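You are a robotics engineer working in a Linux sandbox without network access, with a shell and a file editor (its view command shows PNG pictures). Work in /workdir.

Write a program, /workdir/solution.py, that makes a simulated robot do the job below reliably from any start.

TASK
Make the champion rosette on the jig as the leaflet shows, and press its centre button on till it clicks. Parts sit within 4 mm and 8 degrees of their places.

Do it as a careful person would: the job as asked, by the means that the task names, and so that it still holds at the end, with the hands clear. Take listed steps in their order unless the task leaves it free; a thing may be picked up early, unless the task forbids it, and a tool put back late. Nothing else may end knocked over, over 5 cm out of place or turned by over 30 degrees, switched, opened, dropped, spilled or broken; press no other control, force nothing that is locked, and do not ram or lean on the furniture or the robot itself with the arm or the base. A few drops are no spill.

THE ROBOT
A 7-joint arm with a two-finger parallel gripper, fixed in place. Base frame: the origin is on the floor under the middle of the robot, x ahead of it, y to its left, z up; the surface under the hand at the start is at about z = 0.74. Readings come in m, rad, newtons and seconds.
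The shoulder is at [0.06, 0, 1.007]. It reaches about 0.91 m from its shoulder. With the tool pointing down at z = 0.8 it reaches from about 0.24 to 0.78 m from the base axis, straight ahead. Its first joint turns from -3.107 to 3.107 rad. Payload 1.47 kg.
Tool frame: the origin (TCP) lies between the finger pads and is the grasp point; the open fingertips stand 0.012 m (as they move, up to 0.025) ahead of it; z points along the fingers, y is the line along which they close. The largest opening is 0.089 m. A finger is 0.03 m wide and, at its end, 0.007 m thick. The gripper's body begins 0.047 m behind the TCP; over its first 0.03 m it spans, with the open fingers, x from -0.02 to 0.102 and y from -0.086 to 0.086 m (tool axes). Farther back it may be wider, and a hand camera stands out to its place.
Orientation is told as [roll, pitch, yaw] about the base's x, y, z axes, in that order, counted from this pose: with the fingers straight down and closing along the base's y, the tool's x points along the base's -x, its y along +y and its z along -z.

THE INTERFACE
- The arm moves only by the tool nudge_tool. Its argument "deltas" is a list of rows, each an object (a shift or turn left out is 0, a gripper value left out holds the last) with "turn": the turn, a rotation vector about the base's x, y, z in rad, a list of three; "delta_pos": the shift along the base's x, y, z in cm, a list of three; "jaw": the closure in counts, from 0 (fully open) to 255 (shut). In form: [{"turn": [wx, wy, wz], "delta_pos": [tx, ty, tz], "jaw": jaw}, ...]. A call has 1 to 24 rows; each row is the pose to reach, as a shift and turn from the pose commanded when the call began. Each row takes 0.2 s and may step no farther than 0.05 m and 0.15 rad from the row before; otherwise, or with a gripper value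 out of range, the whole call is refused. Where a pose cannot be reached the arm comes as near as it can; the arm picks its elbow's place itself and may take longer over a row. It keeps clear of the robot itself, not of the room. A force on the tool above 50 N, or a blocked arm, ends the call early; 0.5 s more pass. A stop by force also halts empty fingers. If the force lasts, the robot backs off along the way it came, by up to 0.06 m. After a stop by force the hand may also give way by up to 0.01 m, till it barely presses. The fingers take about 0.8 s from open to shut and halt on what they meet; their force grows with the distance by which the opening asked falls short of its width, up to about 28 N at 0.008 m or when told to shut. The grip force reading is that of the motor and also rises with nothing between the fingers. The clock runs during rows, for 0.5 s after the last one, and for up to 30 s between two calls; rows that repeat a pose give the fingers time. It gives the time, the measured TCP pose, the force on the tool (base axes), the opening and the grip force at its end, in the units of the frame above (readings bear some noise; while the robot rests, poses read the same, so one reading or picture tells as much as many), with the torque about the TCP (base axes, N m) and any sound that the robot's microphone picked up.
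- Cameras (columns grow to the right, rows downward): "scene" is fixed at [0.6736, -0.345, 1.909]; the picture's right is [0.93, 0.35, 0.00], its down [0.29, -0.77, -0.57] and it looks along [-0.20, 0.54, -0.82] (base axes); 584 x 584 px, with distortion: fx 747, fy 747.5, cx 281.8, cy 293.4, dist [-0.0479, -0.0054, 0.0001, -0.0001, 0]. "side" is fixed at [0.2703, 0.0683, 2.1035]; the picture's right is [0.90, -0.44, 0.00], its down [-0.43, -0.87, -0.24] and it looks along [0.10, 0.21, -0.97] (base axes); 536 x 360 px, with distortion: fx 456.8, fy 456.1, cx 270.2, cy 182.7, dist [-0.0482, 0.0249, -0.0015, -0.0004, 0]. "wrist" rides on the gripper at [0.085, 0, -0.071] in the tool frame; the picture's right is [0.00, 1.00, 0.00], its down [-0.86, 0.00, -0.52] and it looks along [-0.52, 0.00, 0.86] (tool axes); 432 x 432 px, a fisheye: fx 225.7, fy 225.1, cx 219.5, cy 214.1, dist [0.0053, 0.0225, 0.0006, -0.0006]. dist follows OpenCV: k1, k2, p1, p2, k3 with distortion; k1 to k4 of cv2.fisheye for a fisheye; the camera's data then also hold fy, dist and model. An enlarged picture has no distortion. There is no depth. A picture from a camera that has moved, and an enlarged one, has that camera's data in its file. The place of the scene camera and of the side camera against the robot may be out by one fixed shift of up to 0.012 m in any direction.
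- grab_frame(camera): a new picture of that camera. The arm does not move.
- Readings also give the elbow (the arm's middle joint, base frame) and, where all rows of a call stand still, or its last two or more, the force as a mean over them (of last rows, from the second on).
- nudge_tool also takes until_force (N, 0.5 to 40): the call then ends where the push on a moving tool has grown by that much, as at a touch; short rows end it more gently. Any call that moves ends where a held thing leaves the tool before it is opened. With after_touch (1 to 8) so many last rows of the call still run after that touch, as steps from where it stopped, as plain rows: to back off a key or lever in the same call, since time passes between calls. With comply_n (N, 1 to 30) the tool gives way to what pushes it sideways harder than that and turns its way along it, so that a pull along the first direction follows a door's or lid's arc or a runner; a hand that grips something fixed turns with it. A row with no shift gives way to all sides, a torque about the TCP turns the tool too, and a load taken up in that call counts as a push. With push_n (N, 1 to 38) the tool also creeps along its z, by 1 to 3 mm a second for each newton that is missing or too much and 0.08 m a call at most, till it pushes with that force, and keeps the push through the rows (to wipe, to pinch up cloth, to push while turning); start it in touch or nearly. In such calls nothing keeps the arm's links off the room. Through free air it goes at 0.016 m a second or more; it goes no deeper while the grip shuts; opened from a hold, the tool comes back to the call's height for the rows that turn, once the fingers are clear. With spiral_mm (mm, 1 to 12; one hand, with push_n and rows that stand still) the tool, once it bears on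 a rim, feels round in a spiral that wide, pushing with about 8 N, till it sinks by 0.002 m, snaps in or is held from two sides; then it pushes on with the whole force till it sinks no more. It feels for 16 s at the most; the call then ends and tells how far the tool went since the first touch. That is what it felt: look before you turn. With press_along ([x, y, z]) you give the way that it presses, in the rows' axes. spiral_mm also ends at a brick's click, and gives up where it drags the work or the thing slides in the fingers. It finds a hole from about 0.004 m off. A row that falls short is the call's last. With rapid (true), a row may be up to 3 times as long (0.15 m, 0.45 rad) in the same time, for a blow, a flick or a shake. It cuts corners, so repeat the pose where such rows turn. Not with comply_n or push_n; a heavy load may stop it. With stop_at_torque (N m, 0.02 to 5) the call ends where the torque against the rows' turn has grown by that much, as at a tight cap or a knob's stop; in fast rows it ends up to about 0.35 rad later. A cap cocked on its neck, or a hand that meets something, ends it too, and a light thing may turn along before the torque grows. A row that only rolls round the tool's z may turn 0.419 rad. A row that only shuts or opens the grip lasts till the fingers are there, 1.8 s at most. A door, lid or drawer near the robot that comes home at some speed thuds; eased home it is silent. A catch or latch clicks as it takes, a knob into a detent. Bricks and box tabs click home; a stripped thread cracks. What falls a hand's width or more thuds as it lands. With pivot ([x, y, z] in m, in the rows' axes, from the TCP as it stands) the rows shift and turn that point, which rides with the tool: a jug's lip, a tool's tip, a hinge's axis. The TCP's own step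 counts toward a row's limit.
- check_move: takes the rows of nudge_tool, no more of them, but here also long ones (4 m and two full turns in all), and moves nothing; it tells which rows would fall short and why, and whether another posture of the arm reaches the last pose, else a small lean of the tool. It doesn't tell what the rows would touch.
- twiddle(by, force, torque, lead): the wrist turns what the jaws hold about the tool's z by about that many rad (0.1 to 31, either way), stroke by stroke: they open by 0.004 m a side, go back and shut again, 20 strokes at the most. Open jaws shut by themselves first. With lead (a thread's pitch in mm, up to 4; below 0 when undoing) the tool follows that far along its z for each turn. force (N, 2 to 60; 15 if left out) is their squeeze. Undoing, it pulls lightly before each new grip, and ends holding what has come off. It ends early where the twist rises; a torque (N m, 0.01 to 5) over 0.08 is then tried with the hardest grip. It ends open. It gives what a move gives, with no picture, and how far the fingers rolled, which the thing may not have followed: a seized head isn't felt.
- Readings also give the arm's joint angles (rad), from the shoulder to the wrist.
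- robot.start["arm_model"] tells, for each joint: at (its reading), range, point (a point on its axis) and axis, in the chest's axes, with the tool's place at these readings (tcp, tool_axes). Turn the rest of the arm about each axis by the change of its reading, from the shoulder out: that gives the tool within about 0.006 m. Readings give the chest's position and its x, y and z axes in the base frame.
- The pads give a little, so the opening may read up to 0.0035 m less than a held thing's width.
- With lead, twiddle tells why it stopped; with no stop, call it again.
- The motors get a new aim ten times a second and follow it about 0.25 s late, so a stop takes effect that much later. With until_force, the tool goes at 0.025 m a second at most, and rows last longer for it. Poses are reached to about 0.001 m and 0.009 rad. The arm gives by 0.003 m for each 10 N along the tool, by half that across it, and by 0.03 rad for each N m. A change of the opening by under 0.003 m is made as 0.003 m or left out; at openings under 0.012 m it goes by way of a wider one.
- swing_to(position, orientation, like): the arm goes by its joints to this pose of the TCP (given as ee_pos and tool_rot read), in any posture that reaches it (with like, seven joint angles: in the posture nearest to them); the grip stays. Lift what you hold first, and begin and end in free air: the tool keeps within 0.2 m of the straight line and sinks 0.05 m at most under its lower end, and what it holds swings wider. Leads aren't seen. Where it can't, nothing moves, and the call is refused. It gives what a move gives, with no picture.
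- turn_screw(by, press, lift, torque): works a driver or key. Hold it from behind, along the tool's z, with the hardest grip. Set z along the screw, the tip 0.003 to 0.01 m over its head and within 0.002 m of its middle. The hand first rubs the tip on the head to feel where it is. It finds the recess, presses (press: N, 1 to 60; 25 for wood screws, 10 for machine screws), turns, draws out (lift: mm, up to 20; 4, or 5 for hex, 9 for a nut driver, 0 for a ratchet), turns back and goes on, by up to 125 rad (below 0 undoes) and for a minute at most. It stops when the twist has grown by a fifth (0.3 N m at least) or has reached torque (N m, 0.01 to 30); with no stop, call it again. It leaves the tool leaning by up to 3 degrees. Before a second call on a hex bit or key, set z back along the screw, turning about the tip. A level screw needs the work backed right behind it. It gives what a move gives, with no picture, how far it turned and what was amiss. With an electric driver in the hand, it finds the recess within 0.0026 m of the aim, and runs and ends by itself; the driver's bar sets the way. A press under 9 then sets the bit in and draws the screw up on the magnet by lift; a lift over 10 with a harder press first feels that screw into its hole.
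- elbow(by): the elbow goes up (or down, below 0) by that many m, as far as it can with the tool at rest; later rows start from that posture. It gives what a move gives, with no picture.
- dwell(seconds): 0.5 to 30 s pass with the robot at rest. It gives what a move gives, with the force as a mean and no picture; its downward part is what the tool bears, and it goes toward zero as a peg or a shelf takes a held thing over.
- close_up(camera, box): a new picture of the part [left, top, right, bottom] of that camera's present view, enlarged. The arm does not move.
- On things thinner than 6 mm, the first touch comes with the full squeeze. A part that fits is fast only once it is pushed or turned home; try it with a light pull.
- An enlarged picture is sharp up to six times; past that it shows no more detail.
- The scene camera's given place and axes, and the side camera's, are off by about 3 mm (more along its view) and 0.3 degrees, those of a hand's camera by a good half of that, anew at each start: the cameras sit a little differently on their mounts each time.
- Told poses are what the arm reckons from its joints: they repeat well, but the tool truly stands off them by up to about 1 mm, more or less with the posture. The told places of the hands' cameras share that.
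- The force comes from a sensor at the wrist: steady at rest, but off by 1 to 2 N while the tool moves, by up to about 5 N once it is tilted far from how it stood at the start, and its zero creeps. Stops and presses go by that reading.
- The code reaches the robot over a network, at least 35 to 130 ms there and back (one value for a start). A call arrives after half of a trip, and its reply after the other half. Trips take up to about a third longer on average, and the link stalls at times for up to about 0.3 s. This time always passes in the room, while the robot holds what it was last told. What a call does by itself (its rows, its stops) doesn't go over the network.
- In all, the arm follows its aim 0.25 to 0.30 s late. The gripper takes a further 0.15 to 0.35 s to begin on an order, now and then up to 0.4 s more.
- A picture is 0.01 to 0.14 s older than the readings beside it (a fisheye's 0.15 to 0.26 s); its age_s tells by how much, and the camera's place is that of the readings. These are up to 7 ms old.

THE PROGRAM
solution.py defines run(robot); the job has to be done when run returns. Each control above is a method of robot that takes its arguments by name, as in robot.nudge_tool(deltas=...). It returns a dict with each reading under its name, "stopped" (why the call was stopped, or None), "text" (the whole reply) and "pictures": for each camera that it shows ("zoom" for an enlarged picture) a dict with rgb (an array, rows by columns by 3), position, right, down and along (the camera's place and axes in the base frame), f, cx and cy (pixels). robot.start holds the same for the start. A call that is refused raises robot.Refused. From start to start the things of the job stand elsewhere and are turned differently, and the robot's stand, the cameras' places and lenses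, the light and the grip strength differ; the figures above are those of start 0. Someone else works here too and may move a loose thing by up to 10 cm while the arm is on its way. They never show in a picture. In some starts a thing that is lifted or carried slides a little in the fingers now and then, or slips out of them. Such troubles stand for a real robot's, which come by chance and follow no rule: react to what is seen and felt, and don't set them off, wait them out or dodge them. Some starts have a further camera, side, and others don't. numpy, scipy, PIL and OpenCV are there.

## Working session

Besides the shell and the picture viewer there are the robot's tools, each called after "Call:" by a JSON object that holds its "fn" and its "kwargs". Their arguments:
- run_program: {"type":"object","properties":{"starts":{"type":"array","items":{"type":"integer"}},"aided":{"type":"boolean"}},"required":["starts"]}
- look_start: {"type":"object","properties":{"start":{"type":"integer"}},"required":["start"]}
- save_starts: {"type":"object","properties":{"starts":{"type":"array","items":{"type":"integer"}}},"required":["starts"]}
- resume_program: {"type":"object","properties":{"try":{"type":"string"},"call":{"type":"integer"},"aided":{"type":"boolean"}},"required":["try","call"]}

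Start 0 reads:
t: 0.0
ee_pos: [0.3281, 0.4044, 1.0238]
tool_rot: [0.002, -0.002, 0.0]
wrist_force: [0.0, 0.0, 0.0]
moment: [0.0, 0.0, 0.0]
finger_gap: 0.0889
grasp_force: 0.0
joint angles: [0.976, 0.023, 0.009, 1.852, 0.0, 1.265, -2.155]
elbow: [0.093, 0.0488, 1.299]
chest position: [-0.0, -0.0002, 1.0069]
chest axes: [[1.0, 0.0004, 0.0], [-0.0004, 1.0, 0.0], [0.0, 0.0, 1.0]]
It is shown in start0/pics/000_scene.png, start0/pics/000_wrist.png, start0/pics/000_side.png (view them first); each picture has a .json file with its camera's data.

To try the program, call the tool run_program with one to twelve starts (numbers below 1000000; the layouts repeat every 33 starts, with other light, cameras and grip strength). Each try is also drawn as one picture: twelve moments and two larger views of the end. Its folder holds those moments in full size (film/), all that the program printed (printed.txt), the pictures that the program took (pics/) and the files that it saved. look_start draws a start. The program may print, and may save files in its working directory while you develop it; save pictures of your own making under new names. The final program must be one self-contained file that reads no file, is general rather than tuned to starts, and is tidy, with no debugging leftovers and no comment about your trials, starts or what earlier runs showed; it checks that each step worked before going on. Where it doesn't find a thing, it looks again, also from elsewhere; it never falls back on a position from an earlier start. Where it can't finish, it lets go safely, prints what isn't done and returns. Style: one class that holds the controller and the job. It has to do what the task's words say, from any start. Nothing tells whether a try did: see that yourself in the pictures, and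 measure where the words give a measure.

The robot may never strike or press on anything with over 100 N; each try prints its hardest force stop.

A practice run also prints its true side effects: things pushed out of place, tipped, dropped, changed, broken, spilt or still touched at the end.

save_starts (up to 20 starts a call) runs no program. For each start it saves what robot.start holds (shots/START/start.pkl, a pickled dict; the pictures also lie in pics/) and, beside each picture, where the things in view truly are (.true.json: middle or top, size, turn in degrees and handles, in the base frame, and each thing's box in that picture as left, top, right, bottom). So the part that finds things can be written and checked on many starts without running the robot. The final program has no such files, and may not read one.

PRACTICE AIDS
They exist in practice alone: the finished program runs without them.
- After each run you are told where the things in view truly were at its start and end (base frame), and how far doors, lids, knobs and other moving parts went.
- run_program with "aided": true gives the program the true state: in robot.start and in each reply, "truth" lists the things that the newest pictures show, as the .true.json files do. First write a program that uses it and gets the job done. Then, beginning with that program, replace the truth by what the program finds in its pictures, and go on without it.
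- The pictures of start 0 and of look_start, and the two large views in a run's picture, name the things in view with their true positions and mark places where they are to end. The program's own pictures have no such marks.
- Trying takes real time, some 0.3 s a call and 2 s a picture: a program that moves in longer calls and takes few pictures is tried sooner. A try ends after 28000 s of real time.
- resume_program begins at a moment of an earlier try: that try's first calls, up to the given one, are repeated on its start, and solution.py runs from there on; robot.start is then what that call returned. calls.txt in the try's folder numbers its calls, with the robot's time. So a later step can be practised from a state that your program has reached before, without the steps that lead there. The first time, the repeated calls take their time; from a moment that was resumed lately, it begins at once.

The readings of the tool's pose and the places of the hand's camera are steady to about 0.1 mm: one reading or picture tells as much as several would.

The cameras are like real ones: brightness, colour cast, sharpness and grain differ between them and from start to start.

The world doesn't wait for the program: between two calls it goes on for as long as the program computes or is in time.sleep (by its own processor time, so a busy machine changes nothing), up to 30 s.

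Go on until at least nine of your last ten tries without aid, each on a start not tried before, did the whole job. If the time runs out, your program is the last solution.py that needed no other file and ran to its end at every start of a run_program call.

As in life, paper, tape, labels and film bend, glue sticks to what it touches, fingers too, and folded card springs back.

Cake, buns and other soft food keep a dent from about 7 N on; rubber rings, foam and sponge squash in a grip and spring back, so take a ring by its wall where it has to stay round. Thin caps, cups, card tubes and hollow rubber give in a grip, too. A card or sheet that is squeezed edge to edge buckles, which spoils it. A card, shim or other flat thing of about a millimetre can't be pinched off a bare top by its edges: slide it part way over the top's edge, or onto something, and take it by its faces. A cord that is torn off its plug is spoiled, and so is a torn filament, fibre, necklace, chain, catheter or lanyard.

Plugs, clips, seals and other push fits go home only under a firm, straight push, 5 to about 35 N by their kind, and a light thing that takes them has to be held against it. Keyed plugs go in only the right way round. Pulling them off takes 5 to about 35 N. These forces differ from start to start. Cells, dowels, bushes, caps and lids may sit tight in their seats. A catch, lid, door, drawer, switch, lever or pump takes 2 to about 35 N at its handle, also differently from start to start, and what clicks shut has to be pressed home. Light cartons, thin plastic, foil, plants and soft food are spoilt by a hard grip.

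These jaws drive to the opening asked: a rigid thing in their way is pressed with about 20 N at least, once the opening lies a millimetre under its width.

```bash
cd /workdir; ls -laR . | head -50; for f in start0/pics/*.json; do echo $f; cat $f; echo; done; nproc; python3 -V
```

```text
.:
total 16
drwxr-xr-x  4 agent agent 4096 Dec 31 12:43 .
drwxr-xr-x 22 root  root  4096 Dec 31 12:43 ..
drwxr-xr-x  2 agent agent 4096 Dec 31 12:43 pics
drwxr-xr-x  3 agent agent 4096 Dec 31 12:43 start0

./pics:
total 8
drwxr-xr-x 2 agent agent 4096 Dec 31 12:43 .
drwxr-xr-x 4 agent agent 4096 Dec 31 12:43 ..

./start0:
total 12
drwxr-xr-x 3 agent agent 4096 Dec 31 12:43 .
drwxr-xr-x 4 agent agent 4096 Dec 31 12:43 ..
drwxr-xr-x 2 agent agent 4096 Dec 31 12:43 pics

./start0/pics:
total 1136
drwxr-xr-x 2 agent agent   4096 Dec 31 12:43 .
drwxr-xr-x 3 agent agent   4096 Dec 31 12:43 ..
-rw-r--r-- 1 agent agent    275 Jan  1  1970 000_scene.json
-rw-r--r-- 1 agent agent 516685 Jan  1  1970 000_scene.png
-rw-r--r-- 1 agent agent    276 Jan  1  1970 000_side.json
-rw-r--r-- 1 agent agent 308857 Jan  1  1970 000_side.png
-rw-r--r-- 1 agent agent    270 Jan  1  1970 000_wrist.json
-rw-r--r-- 1 agent agent 310429 Jan  1  1970 000_wrist.png
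start0/pics/000_scene.json
{"position": [0.6736, -0.345, 1.909], "right": [0.9349, 0.3548, 0.0], "down": [0.2906, -0.7657, -0.5738], "along": [-0.2036, 0.5365, -0.819], "f": 747.0, "cx": 281.8, "cy": 293.4, "fy": 747.5, "dist": [-0.0479, -0.0054, 0.0001, -0.0001, 0], "model": "radial", "age_s": 0.028}
start0/pics/000_side.json
{"position": [0.2703, 0.0683, 2.1035], "right": [0.899, -0.438, 0.0], "down": [-0.4255, -0.8732, -0.2376], "along": [0.1041, 0.2136, -0.9714], "f": 456.8, "cx": 270.2, "cy": 182.7, "fy": 456.1, "dist": [-0.0482, 0.0249, -0.0015, -0.0004, 0], "model": "radial", "age_s": 0.038}
start0/pics/000_wrist.json
{"position": [0.2429, 0.4052, 1.094], "right": [-0.0006, 1.0, 0.0003], "down": [0.8548, 0.0004, 0.5189], "along": [0.5189, 0.0007, -0.8548], "f": 225.7, "cx": 219.5, "cy": 214.1, "fy": 225.1, "dist": [0.0053, 0.0225, 0.0006, -0.0006], "model": "fisheye", "age_s": 0.204}
2
Python 3.13.15
```

View /workdir/start0/pics/000_scene.png

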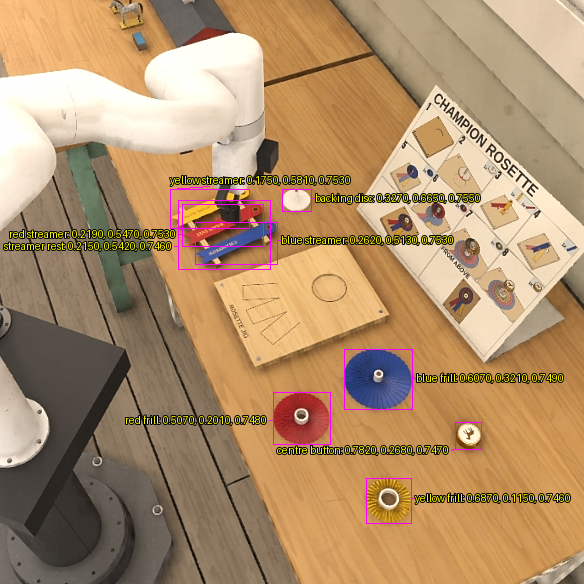

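View /workdir/start0/pics/000_wrist.png

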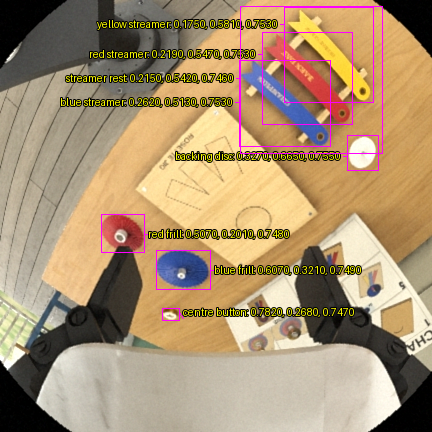

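View /workdir/start0/pics/000_side.png

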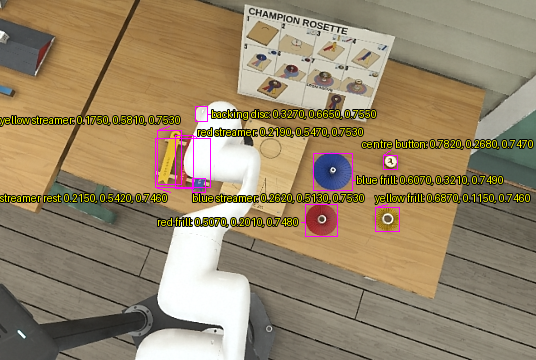

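Call:
{"fn": "save_starts", "kwargs": {"starts": [0,1,2,3,4,5,6,7,8,9,10,11,12,13,14,15,16,17,18,19]}}

```text
shots/0: start.pkl, pics/000_scene.true.json, pics/000_wrist.true.json, pics/000_side.true.json
shots/1: start.pkl, pics/000_scene.true.json, pics/000_wrist.true.json, pics/000_side.true.json
shots/2: start.pkl, pics/000_scene.true.json, pics/000_wrist.true.json, pics/000_side.true.json
shots/3: start.pkl, pics/000_scene.true.json, pics/000_wrist.true.json, pics/000_side.true.json
shots/4: start.pkl, pics/000_scene.true.json, pics/000_wrist.true.json, pics/000_side.true.json
shots/5: start.pkl, pics/000_scene.true.json, pics/000_wrist.true.json, pics/000_side.true.json
shots/6: start.pkl, pics/000_scene.true.json, pics/000_wrist.true.json, pics/000_side.true.json
shots/7: start.pkl, pics/000_scene.true.json, pics/000_wrist.true.json, pics/000_side.true.json
shots/8: start.pkl, pics/000_scene.true.json, pics/000_wrist.true.json, pics/000_side.true.json
shots/9: start.pkl, pics/000_scene.true.json, pics/000_wrist.true.json, pics/000_side.true.json
shots/10: start.pkl, pics/000_scene.true.json, pics/000_wrist.true.json, pics/000_side.true.json
shots/11: start.pkl, pics/000_scene.true.json, pics/000_wrist.true.json, pics/000_side.true.json
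shots/12: start.pkl, pics/000_scene.true.json, pics/000_wrist.true.json, pics/000_side.true.json
shots/13: start.pkl, pics/000_scene.true.json, pics/000_wrist.true.json, pics/000_side.true.json
shots/14: start.pkl, pics/000_scene.true.json, pics/000_wrist.true.json, pics/000_side.true.json
shots/15: start.pkl, pics/000_scene.true.json, pics/000_wrist.true.json, pics/000_side.true.json
shots/16: start.pkl, pics/000_scene.true.json, pics/000_wrist.true.json, pics/000_side.true.json
shots/17: start.pkl, pics/000_scene.true.json, pics/000_wrist.true.json, pics/000_side.true.json
shots/18: start.pkl, pics/000_scene.true.json, pics/000_wrist.true.json, pics/000_side.true.json
shots/19: start.pkl, pics/000_scene.true.json, pics/000_wrist.true.json, pics/000_side.true.json
```

```bash
cd /workdir; ls shots shots/0 shots/0/pics; cat shots/0/pics/*scene.true.json; python3 -c "
import pickle
s=pickle.load(open('shots/0/start.pkl','rb'))
for k,v in s.items():
    if k=='pictures':
        for c,p in v.items(): print(c,{a:(b.shape if a=='rgb' else b) for a,b in p.items()})
    else: print(k,v)
"; pip list 2>/dev/null
```

```text
shots:
0
1
10
11
12
13
14
15
16
17
18
19
2
3
4
5
6
7
8
9

shots/0:
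pics
start.pkl

shots/0/pics:
000_scene.json
000_scene.png
000_scene.true.json
000_side.json
000_side.png
000_side.true.json
000_wrist.json
000_wrist.png
000_wrist.true.json
{"time_s": 0.0, "things": [{"name": "backing disc", "centre": [0.327, 0.665, 0.755], "size": [0.06, 0.06, 0.03], "yaw": -122.0, "tilt": 0, "foot_top_z": [0.74, 0.77], "box": [282, 189, 311, 211]}, {"name": "red streamer", "centre": [0.219, 0.547, 0.753], "size": [0.03, 0.168, 0.002], "yaw": -38.0, "tilt": 0, "foot_top_z": [0.752, 0.753], "box": [182, 204, 263, 246]}, {"name": "yellow streamer", "centre": [0.175, 0.581, 0.753], "size": [0.03, 0.168, 0.002], "yaw": -38.0, "tilt": 0, "foot_top_z": [0.752, 0.753], "box": [170, 189, 249, 228]}, {"name": "blue streamer", "centre": [0.262, 0.513, 0.753], "size": [0.03, 0.168, 0.002], "yaw": -38.0, "tilt": 0, "foot_top_z": [0.752, 0.753], "box": [195, 222, 277, 264]}, {"name": "blue frill", "centre": [0.607, 0.321, 0.749], "size": [0.12, 0.12, 0.019], "yaw": -22.0, "tilt": 0, "foot_top_z": [0.74, 0.759], "box": [344, 349, 412, 409]}, {"name": "red frill", "centre": [0.507, 0.201, 0.748], "size": [0.096, 0.096, 0.015], "yaw": 36.0, "tilt": 0, "foot_top_z": [0.74, 0.755], "box": [273, 392, 330, 444]}, {"name": "yellow frill", "centre": [0.687, 0.115, 0.746], "size": [0.072, 0.072, 0.012], "yaw": -69.0, "tilt": 0, "foot_top_z": [0.74, 0.752], "box": [366, 478, 411, 523]}, {"name": "centre button", "centre": [0.782, 0.268, 0.747], "size": [0.042, 0.042, 0.014], "yaw": -132.0, "tilt": 0, "foot_top_z": [0.74, 0.753], "box": [455, 422, 481, 449]}, {"name": "streamer rest", "centre": [0.215, 0.542, 0.746], "size": [0.17, 0.122, 0.012], "yaw": -38.0, "tilt": 0, "foot_top_z": [0.74, 0.752], "box": [178, 200, 270, 269]}]}stopped None
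text t: 0.0
ee_pos: [0.3281, 0.4044, 1.0238]
tool_rot: [0.002, -0.002, 0.0]
wrist_force: [0.0, 0.0, 0.0]
moment: [0.0, 0.0, 0.0]
finger_gap: 0.0889
grasp_force: 0.0
joint angles: [0.976, 0.023, 0.009, 1.852, 0.0, 1.265, -2.155]
elbow: [0.093, 0.0488, 1.299]
chest position: [-0.0, -0.0002, 1.0069]
chest axes: [[1.0, 0.0004, 0.0], [-0.0004, 1.0, 0.0], [0.0, 0.0, 1.0]]
t 0.0
ee_pos [0.3281, 0.4044, 1.0238]
tool_rot [0.002, -0.002, 0.0]
wrist_force [0.0, 0.0, 0.0]
moment [0.0, 0.0, 0.0]
finger_gap 0.0889
grasp_force 0.0
joint angles [0.976, 0.023, 0.009, 1.852, 0.0, 1.265, -2.155]
elbow [0.093, 0.0488, 1.299]
chest position [-0.0, -0.0002, 1.0069]
chest axes [[1.0, 0.0004, 0.0], [-0.0004, 1.0, 0.0], [0.0, 0.0, 1.0]]
scene {'position': array([ 0.6736, -0.345 ,  1.909 ]), 'right': array([0.9349, 0.3548, 0.    ]), 'down': array([ 0.2906, -0.7657, -0.5738]), 'along': array([-0.2036,  0.5365, -0.819 ]), 'f': 747.0, 'cx': 281.8, 'cy': 293.4, 'fy': 747.5, 'dist': array([-0.0479, -0.0054,  0.0001, -0.0001,  0.    ]), 'model': 'radial', 'age_s': 0.028, 'rgb': (584, 584, 3)}
wrist {'position': array([0.2429, 0.4052, 1.094 ]), 'right': array([-6.e-04,  1.e+00,  3.e-04]), 'down': array([8.548e-01, 4.000e-04, 5.189e-01]), 'along': array([ 5.189e-01,  7.000e-04, -8.548e-01]), 'f': 225.7, 'cx': 219.5, 'cy': 214.1, 'fy': 225.1, 'dist': array([ 0.0053,  0.0225,  0.0006, -0.0006]), 'model': 'fisheye', 'age_s': 0.204, 'rgb': (432, 432, 3)}
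side {'position': array([0.2703, 0.0683, 2.1035]), 'right': array([ 0.899, -0.438,  0.   ]), 'down': array([-0.4255, -0.8732, -0.2376]), 'along': array([ 0.1041,  0.2136, -0.9714]), 'f': 456.8, 'cx': 270.2, 'cy': 182.7, 'fy': 456.1, 'dist': array([-0.0482,  0.0249, -0.0015, -0.0004,  0.    ]), 'model': 'radial', 'age_s': 0.038, 'rgb': (360, 536, 3)}
arm_model {'at': [0.97616, 0.02182, 0.00942, 1.85232, -0.00052, 1.26571, -2.15548], 'range': [[-3.05433, 3.05433], [-2.02458, 2.05949], [-3.05433, 3.05433], [-0.05236, 3.15905], [-3.05433, 3.05433], [-1.65806, 3.10669], [-3.05433, 3.05433]], 'point': [[0.06, 0.0, 0.0], [0.06, 0.0, 0.0], [0.0636, 0.0053, 0.2929], [0.0926, 0.0491, 0.2918], [0.2859, 0.3408, 0.2634], [0.2859, 0.3408, 0.2634], [0.328, 0.4043, 0.1666]], 'axis': [[0.0, 0.0, 1.0], [-0.8284, 0.5602, 0.0], [0.0122, 0.0181, 0.9998], [-0.8336, 0.5524, 0.0002], [0.5271, 0.7956, -0.2987], [-0.8337, 0.5523, -0.0002], [0.0012, 0.0013, -1.0]], 'slides': [False, False, False, False, False, False, False], 'tcp': [0.3282, 0.4045, 0.0168], 'tool_axes': [[-1.0, 0.0003, -0.0012], [0.0003, 1.0, 0.0013], [0.0012, 0.0013, -1.0]]}
```

Call:
{"fn": "save_starts", "kwargs": {"starts": [20,21,22,23,24,25,26,27,28,29,30,31,32]}}

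```text
shots/20: start.pkl, pics/000_scene.true.json, pics/000_wrist.true.json, pics/000_side.true.json
shots/21: start.pkl, pics/000_scene.true.json, pics/000_wrist.true.json, pics/000_side.true.json
shots/22: start.pkl, pics/000_scene.true.json, pics/000_wrist.true.json, pics/000_side.true.json
shots/23: start.pkl, pics/000_scene.true.json, pics/000_wrist.true.json, pics/000_side.true.json
shots/24: start.pkl, pics/000_scene.true.json, pics/000_wrist.true.json, pics/000_side.true.json
shots/25: start.pkl, pics/000_scene.true.json, pics/000_wrist.true.json, pics/000_side.true.json
shots/26: start.pkl, pics/000_scene.true.json, pics/000_wrist.true.json, pics/000_side.true.json
shots/27: start.pkl, pics/000_scene.true.json, pics/000_wrist.true.json, pics/000_side.true.json
shots/28: start.pkl, pics/000_scene.true.json, pics/000_wrist.true.json, pics/000_side.true.json
shots/29: start.pkl, pics/000_scene.true.json, pics/000_wrist.true.json, pics/000_side.true.json
shots/30: start.pkl, pics/000_scene.true.json, pics/000_wrist.true.json, pics/000_side.true.json
shots/31: start.pkl, pics/000_scene.true.json, pics/000_wrist.true.json, pics/000_side.true.json
shots/32: start.pkl, pics/000_scene.true.json, pics/000_wrist.true.json, pics/000_side.true.json
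```

```bash
cd /workdir; mkdir -p my; cat > my/mont.py <<'E'
import pickle,numpy as np,cv2,sys
from PIL import Image
for k in range(3):
    ims=[]
    for i in range(k*12,min(33,k*12+12)):
        s=pickle.load(open(f'shots/{i}/start.pkl','rb'))
        im=cv2.resize(s['pictures']['scene']['rgb'],(480,480),interpolation=cv2.INTER_AREA).copy()
        cv2.putText(im,str(i),(5,25),0,1,(255,0,255),2); ims.append(im)
        p=s['pictures']
        print(i,s['ee_pos'],s['tool_rot'],s['chest position'],p['scene']['position'],p['scene']['rgb'].shape,p['scene']['f'],list(p),p['wrist']['f'],p['wrist']['rgb'].shape)
    while len(ims)<12: ims.append(ims[0]*0)
    Image.fromarray(np.vstack([np.hstack(ims[r*4:r*4+4]) for r in range(3)])).save(f'my/m{k}.png')
E
python3 my/mont.py
```

```text
0 [0.3281, 0.4044, 1.0238] [0.002, -0.002, 0.0] [-0.0, -0.0002, 1.0069] [ 0.6736 -0.345   1.909 ] (584, 584, 3) 747.0 ['scene', 'wrist', 'side'] 225.7 (432, 432, 3)
1 [0.475, 0.2444, 1.0044] [0.0, 0.0, 0.0] [-0.0001, -0.0, 1.007] [ 0.9375 -0.3441  1.3957] (584, 584, 3) 595.5 ['scene', 'wrist', 'side'] 225.7 (432, 432, 3)
2 [0.19, 0.3048, 1.0781] [-0.004, -0.003, 0.009] [0.0, 0.0001, 1.0069] [ 0.5783 -0.162   1.6785] (584, 584, 3) 511.5 ['scene', 'wrist', 'side'] 225.7 (432, 432, 3)
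3 [0.4609, 0.0444, 1.0187] [0.0, -0.002, -0.002] [-0.0001, -0.0001, 1.0072] [-0.3053  0.4542  1.4954] (584, 584, 3) 542.8 ['scene', 'wrist', 'side'] 225.7 (432, 432, 3)
4 [0.1397, 0.3833, 0.9785] [-0.003, -0.002, 0.0] [0.0, 0.0, 1.007] [ 0.6554 -0.2922  1.4515] (584, 584, 3) 509.2 ['scene', 'wrist', 'side'] 225.7 (432, 432, 3)
5 [0.1796, 0.4859, 0.991] [0.0, 0.0, 0.0] [0.0001, -0.0001, 1.0069] [ 0.7718 -0.5345  1.5124] (584, 584, 3) 761.5 ['scene', 'wrist', 'side'] 225.7 (432, 432, 3)
6 [-0.0674, 0.4334, 1.0222] [0.0, -0.002, 0.002] [0.0001, -0.0001, 1.007] [ 0.4558 -0.172   1.5978] (584, 584, 3) 513.5 ['scene', 'wrist', 'side'] 225.7 (432, 432, 3)
7 [0.0354, 0.3766, 1.0272] [0.0, 0.002, 0.0] [0.0001, 0.0001, 1.007] [ 0.6226 -0.3849  1.883 ] (584, 584, 3) 761.5 ['scene', 'wrist', 'side'] 225.7 (432, 432, 3)
8 [0.2755, 0.269, 0.9958] [0.001, 0.002, -0.002] [-0.0, -0.0001, 1.0069] [-0.177   0.6878  1.5472] (584, 584, 3) 516.7 ['scene', 'wrist', 'side'] 225.7 (432, 432, 3)
9 [0.3893, 0.0613, 1.0734] [0.0, 0.0, 0.0] [0.0002, 0.0001, 1.0069] [ 0.797  -0.1702  1.5905] (584, 584, 3) 566.5 ['scene', 'wrist', 'side'] 225.7 (432, 432, 3)
10 [0.4404, 0.0675, 1.0106] [0.0, 0.0, 0.0] [0.0, 0.0, 1.0068] [-0.2836  0.738   1.4258] (584, 584, 3) 598.0 ['scene', 'wrist', 'side'] 225.7 (432, 432, 3)
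11 [0.3035, 0.3705, 1.0183] [0.0, 0.0, 0.0] [0.0001, -0.0, 1.0068] [ 0.4221 -0.4396  1.9604] (584, 584, 3) 760.0 ['scene', 'wrist', 'side'] 225.7 (432, 432, 3)
12 [0.1514, 0.324, 1.0841] [0.0, 0.0, 0.0] [-0.0002, 0.0, 1.0069] [ 0.5561 -0.1902  1.5225] (584, 584, 3) 561.4 ['scene', 'wrist', 'side'] 225.7 (432, 432, 3)
13 [-0.0021, 0.5194, 1.0566] [0.0, 0.0, 0.0] [-0.0001, 0.0001, 1.0071] [ 0.653  -0.1811  1.434 ] (584, 584, 3) 533.9 ['scene', 'wrist', 'side'] 225.7 (432, 432, 3)
14 [0.0701, 0.4277, 1.0845] [0.0, 0.0, 0.0] [-0.0001, 0.0002, 1.007] [ 0.6198 -0.3742  1.4274] (584, 584, 3) 540.5 ['scene', 'wrist', 'side'] 225.7 (432, 432, 3)
15 [0.4295, -0.1719, 1.0464] [0.0, 0.0, 0.0] [0.0001, -0.0002, 1.0069] [-0.1481  0.5602  1.7932] (584, 584, 3) 761.5 ['scene', 'wrist', 'side'] 225.7 (432, 432, 3)
16 [0.4607, 0.0799, 1.0256] [0.0, 0.0, 0.0] [0.0, 0.0002, 1.007] [ 0.2491 -0.6882  1.3955] (584, 584, 3) 618.9 ['scene', 'wrist', 'side'] 225.7 (432, 432, 3)
17 [-0.0125, 0.471, 0.9901] [0.0, 0.0, 0.0] [0.0, -0.0001, 1.0069] [ 0.435  -0.2765  1.5263] (584, 584, 3) 653.6 ['scene', 'wrist', 'side'] 225.7 (432, 432, 3)
18 [0.3824, 0.2615, 1.0818] [0.0, -0.002, 0.002] [0.0, -0.0001, 1.007] [-0.2146  0.5993  1.5273] (584, 584, 3) 535.3 ['scene', 'wrist', 'side'] 225.7 (432, 432, 3)
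19 [0.3879, 0.1347, 1.088] [0.0, 0.0, 0.0] [-0.0001, -0.0001, 1.0071] [ 0.0018 -0.9387  1.7168] (584, 584, 3) 670.9 ['scene', 'wrist', 'side'] 225.7 (432, 432, 3)
20 [0.4021, 0.133, 1.0858] [0.0, 0.0, 0.002] [0.0, -0.0001, 1.0071] [-0.2507  0.7779  1.3542] (584, 584, 3) 489.4 ['scene', 'wrist', 'side'] 225.7 (432, 432, 3)
21 [0.1584, 0.3774, 1.038] [0.0, 0.0, 0.002] [-0.0, 0.0001, 1.0069] [ 0.61   -0.4426  1.863 ] (584, 584, 3) 761.5 ['scene', 'wrist', 'side'] 225.7 (432, 432, 3)
22 [0.3779, 0.3775, 1.075] [0.0, 0.0, 0.0] [-0.0, 0.0001, 1.0069] [-0.7275  0.476   1.5817] (584, 584, 3) 761.5 ['scene', 'wrist', 'side'] 225.7 (432, 432, 3)
23 [0.1484, 0.41, 1.013] [0.0, 0.0, 0.0] [0.0001, -0.0, 1.0069] [ 0.713  -0.5329  1.8944] (584, 584, 3) 736.2 ['scene', 'wrist', 'side'] 225.7 (432, 432, 3)
24 [0.1726, 0.3252, 0.9838] [0.0, 0.0, 0.002] [-0.0, -0.0001, 1.0069] [ 0.6014 -0.1644  1.5828] (584, 584, 3) 595.6 ['scene', 'wrist', 'side'] 225.7 (432, 432, 3)
25 [0.3224, 0.3557, 1.0384] [0.0, 0.0, 0.0] [-0.0001, -0.0, 1.0069] [ 0.2493 -0.3883  1.5406] (584, 584, 3) 600.3 ['scene', 'wrist', 'side'] 225.7 (432, 432, 3)
26 [0.408, 0.3446, 1.0606] [0.004, 0.003, -0.005] [0.0, -0.0001, 1.0069] [-0.2353  0.4271  1.5066] (584, 584, 3) 509.5 ['scene', 'wrist', 'side'] 225.7 (432, 432, 3)
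27 [0.1484, 0.4854, 1.0108] [0.0, 0.002, -0.002] [-0.0001, -0.0001, 1.007] [ 0.7704 -0.1642  1.5859] (584, 584, 3) 537.9 ['scene', 'wrist', 'side'] 225.7 (432, 432, 3)
28 [0.3775, 0.268, 1.0768] [0.0, -0.002, 0.002] [0.0002, 0.0001, 1.0068] [-0.1433  0.7729  1.4655] (584, 584, 3) 552.8 ['scene', 'wrist', 'side'] 225.7 (432, 432, 3)
29 [0.3607, 0.152, 1.0255] [0.002, 0.001, 0.0] [-0.0, 0.0001, 1.0071] [-0.354   0.3022  1.4484] (584, 584, 3) 624.2 ['scene', 'wrist', 'side'] 225.7 (432, 432, 3)
30 [0.262, 0.4263, 1.0319] [0.0, 0.0, 0.002] [0.0, 0.0001, 1.007] [ 0.3812 -0.1774  1.6714] (584, 584, 3) 504.4 ['scene', 'wrist', 'side'] 225.7 (432, 432, 3)
31 [0.4408, 0.3013, 1.0363] [0.0, 0.0, 0.0] [0.0001, 0.0001, 1.0071] [-0.4292  0.5032  1.4612] (584, 584, 3) 547.6 ['scene', 'wrist', 'side'] 225.7 (432, 432, 3)
32 [0.244, 0.3869, 1.0842] [0.0, 0.0, 0.002] [-0.0001, -0.0001, 1.0069] [ 0.4767 -0.2419  1.5546] (584, 584, 3) 542.8 ['scene', 'wrist', 'side'] 225.7 (432, 432, 3)
```

View /workdir/my/m0.png

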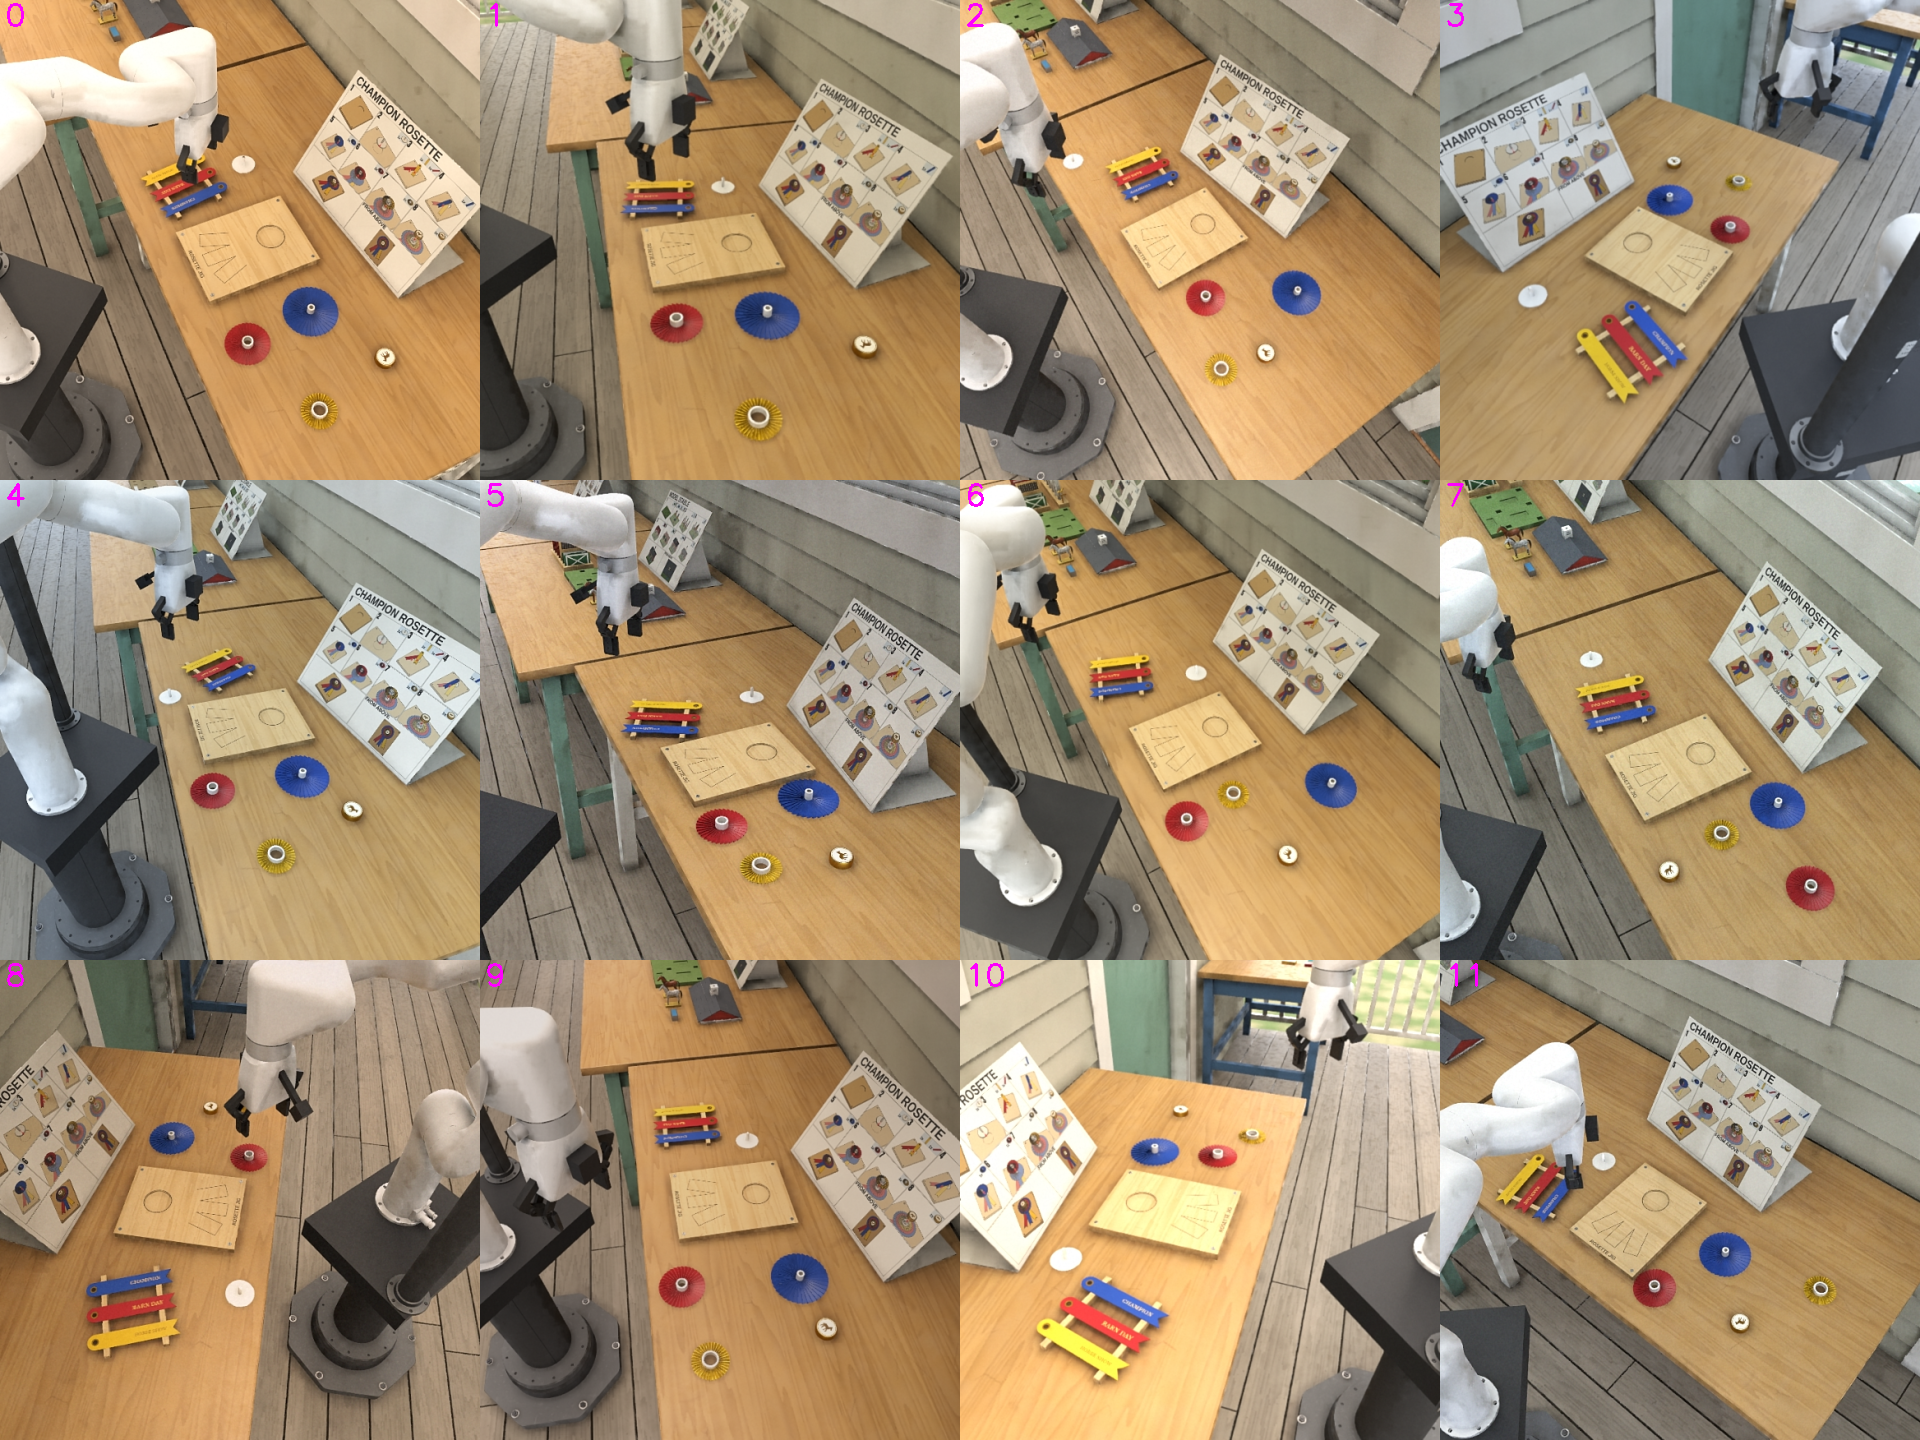

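View /workdir/my/m1.png

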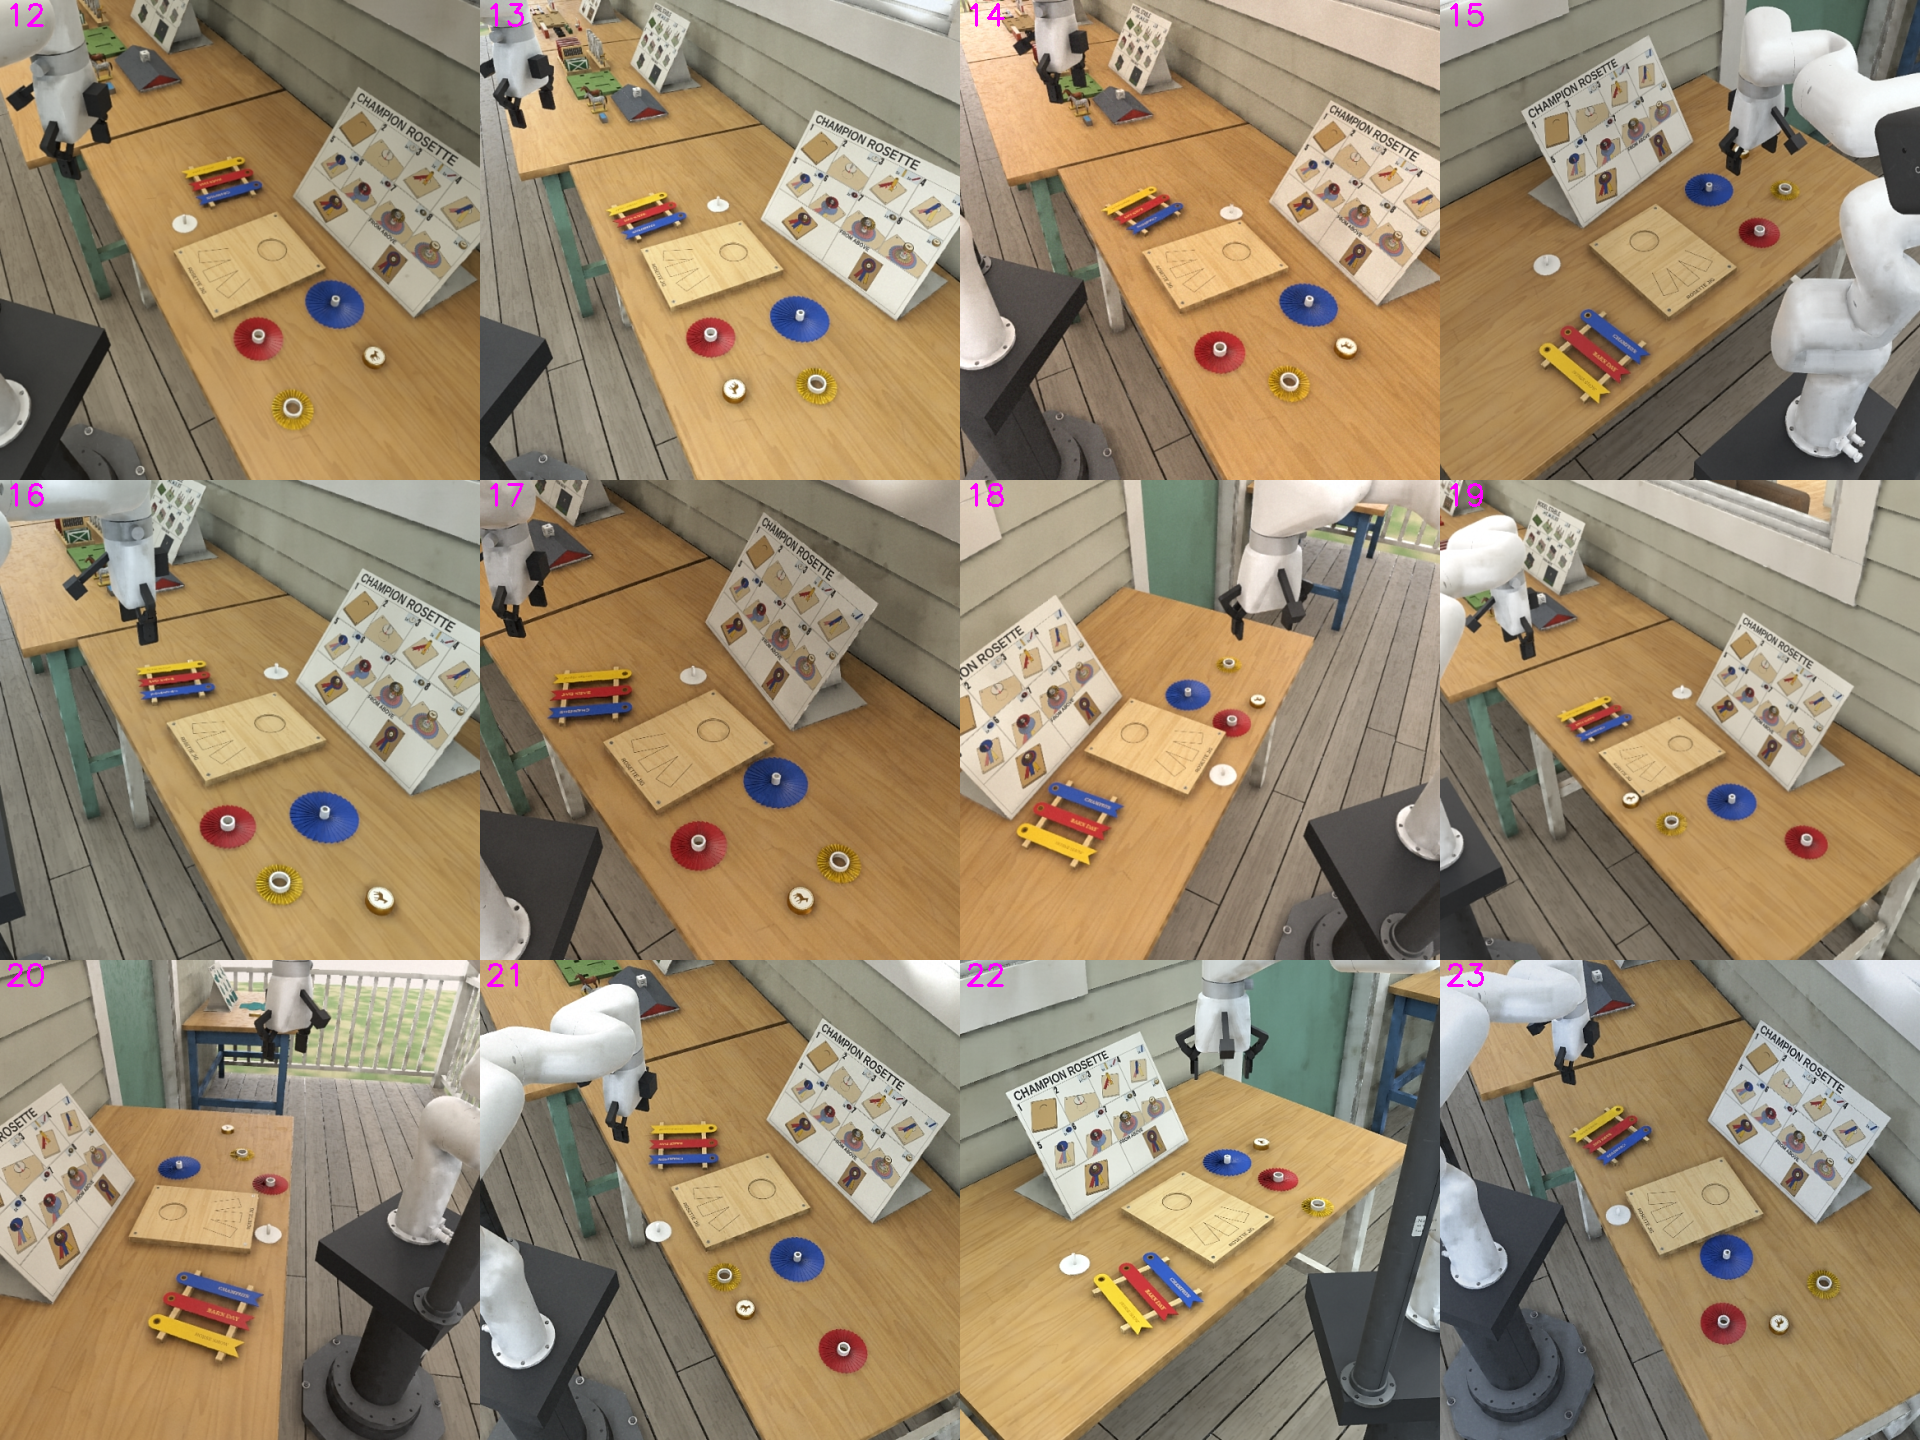

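View /workdir/my/m2.png

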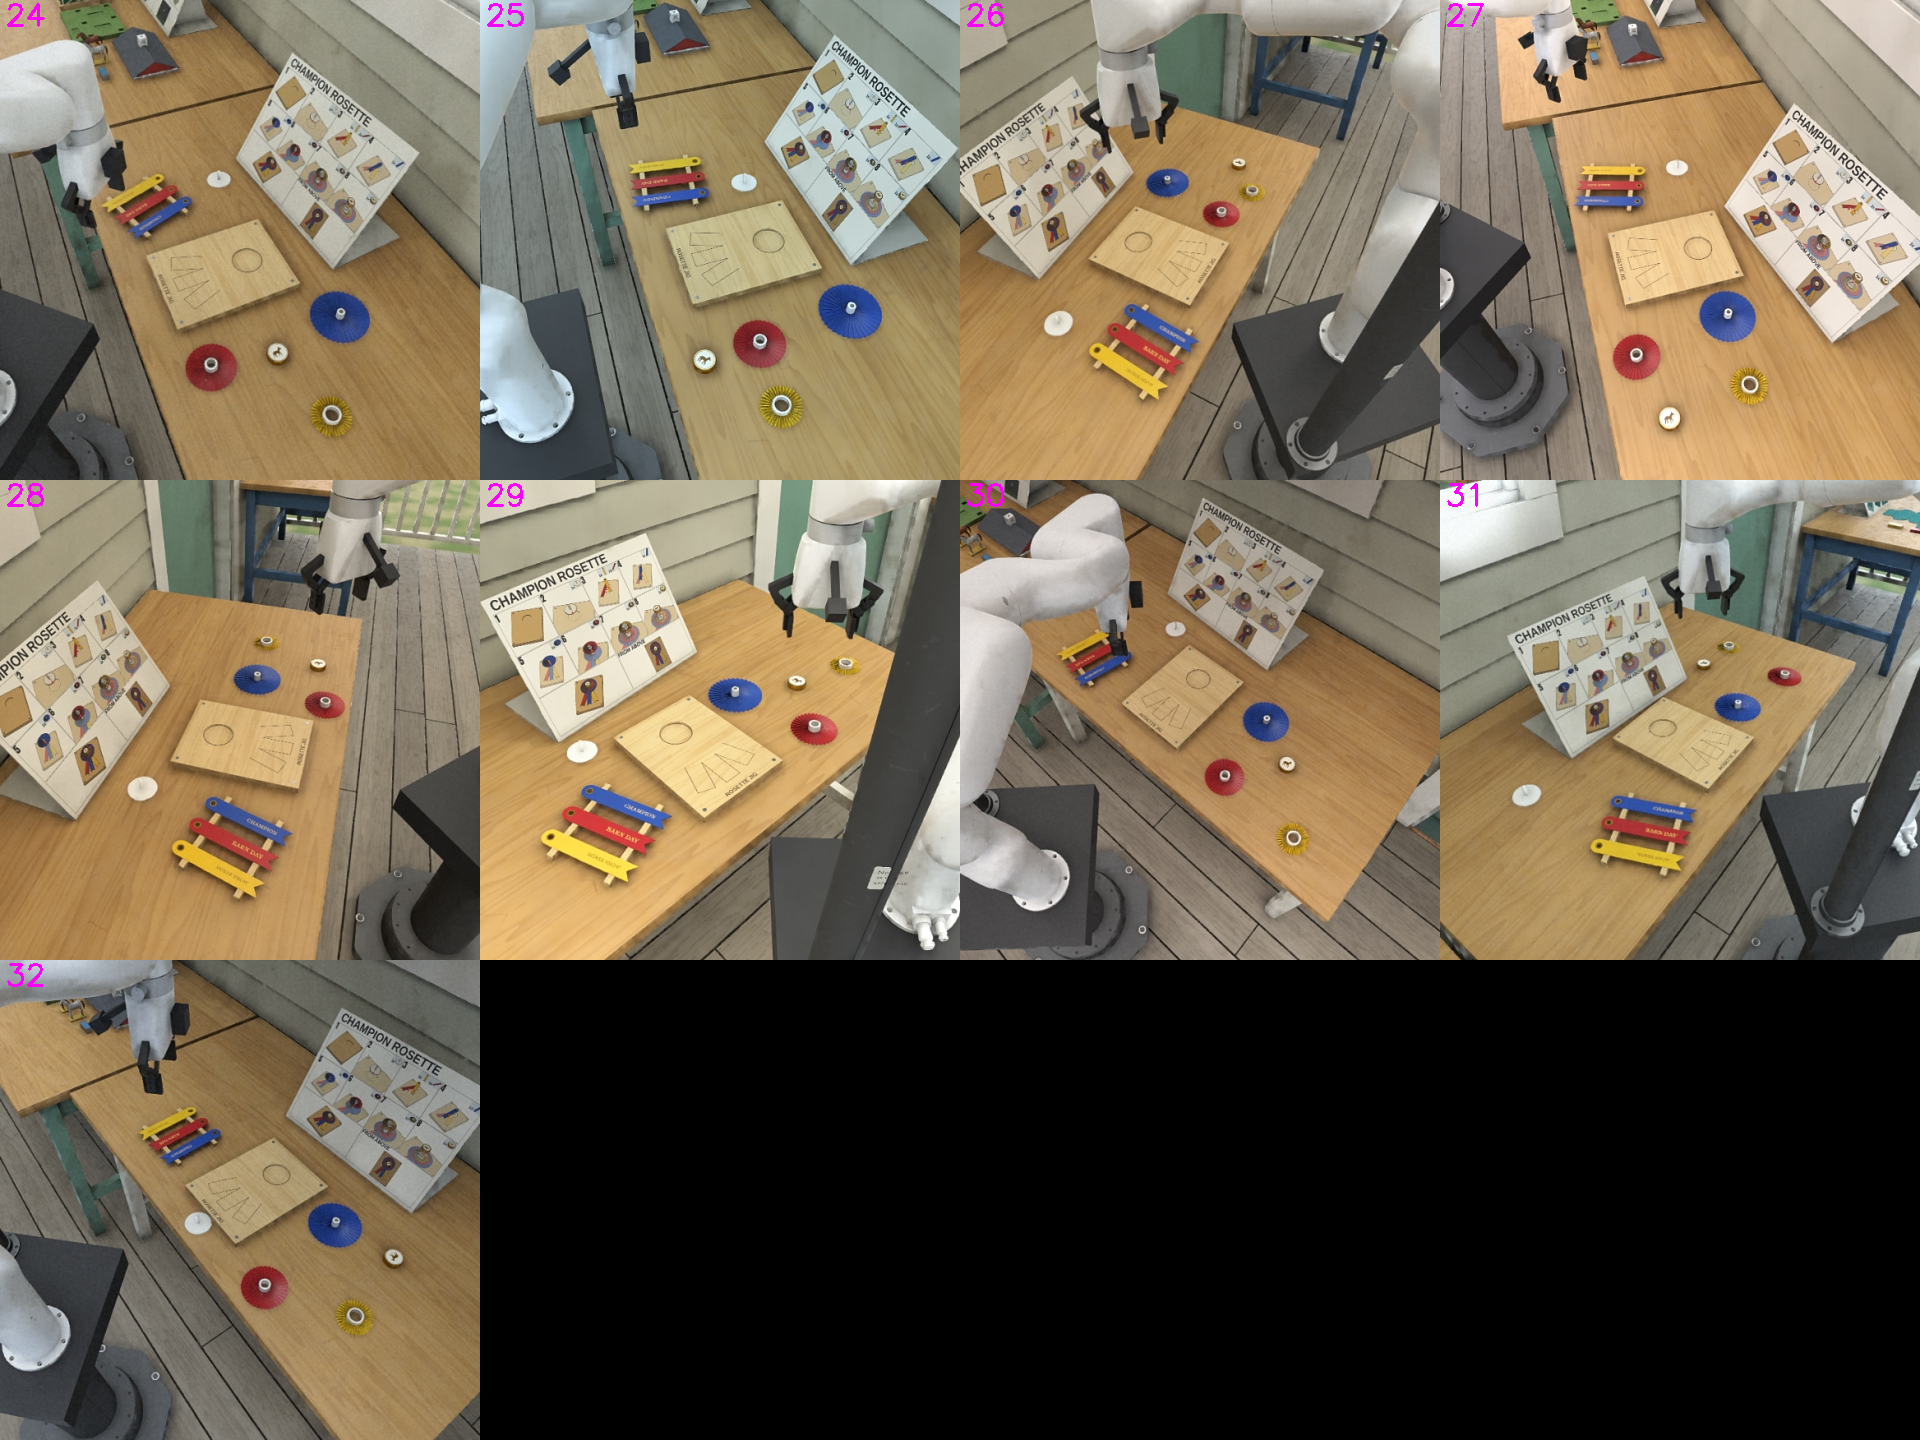

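```bash
cd /workdir; cat > solution.py <<'E'
import numpy as np
def run(robot):
    for box in ([0,60,240,300],[20,130,120,230],[110,85,210,185],[50,180,150,280],[140,130,240,230],[90,215,180,305],[155,255,375,415],[60,360,240,520],[270,200,470,330]):
        r=robot.close_up(camera='scene',box=box)
        print(r['text']); print({k:(v.shape if k=='rgb' else v) for k,v in r['pictures']['zoom'].items()})
    r=robot.close_up(camera='wrist',box=[100,100,300,300])
    print(r['text']); print({k:(v.shape if k=='rgb' else v) for k,v in r['pictures']['zoom'].items()})
    print(r.keys())
    r=robot.nudge_tool(deltas=[{'delta_pos':[0,0,1]}])
    print(r['text'], r.keys(), list(r['pictures']))
    print(r['truth'])
E
```

```text
(no output)
```

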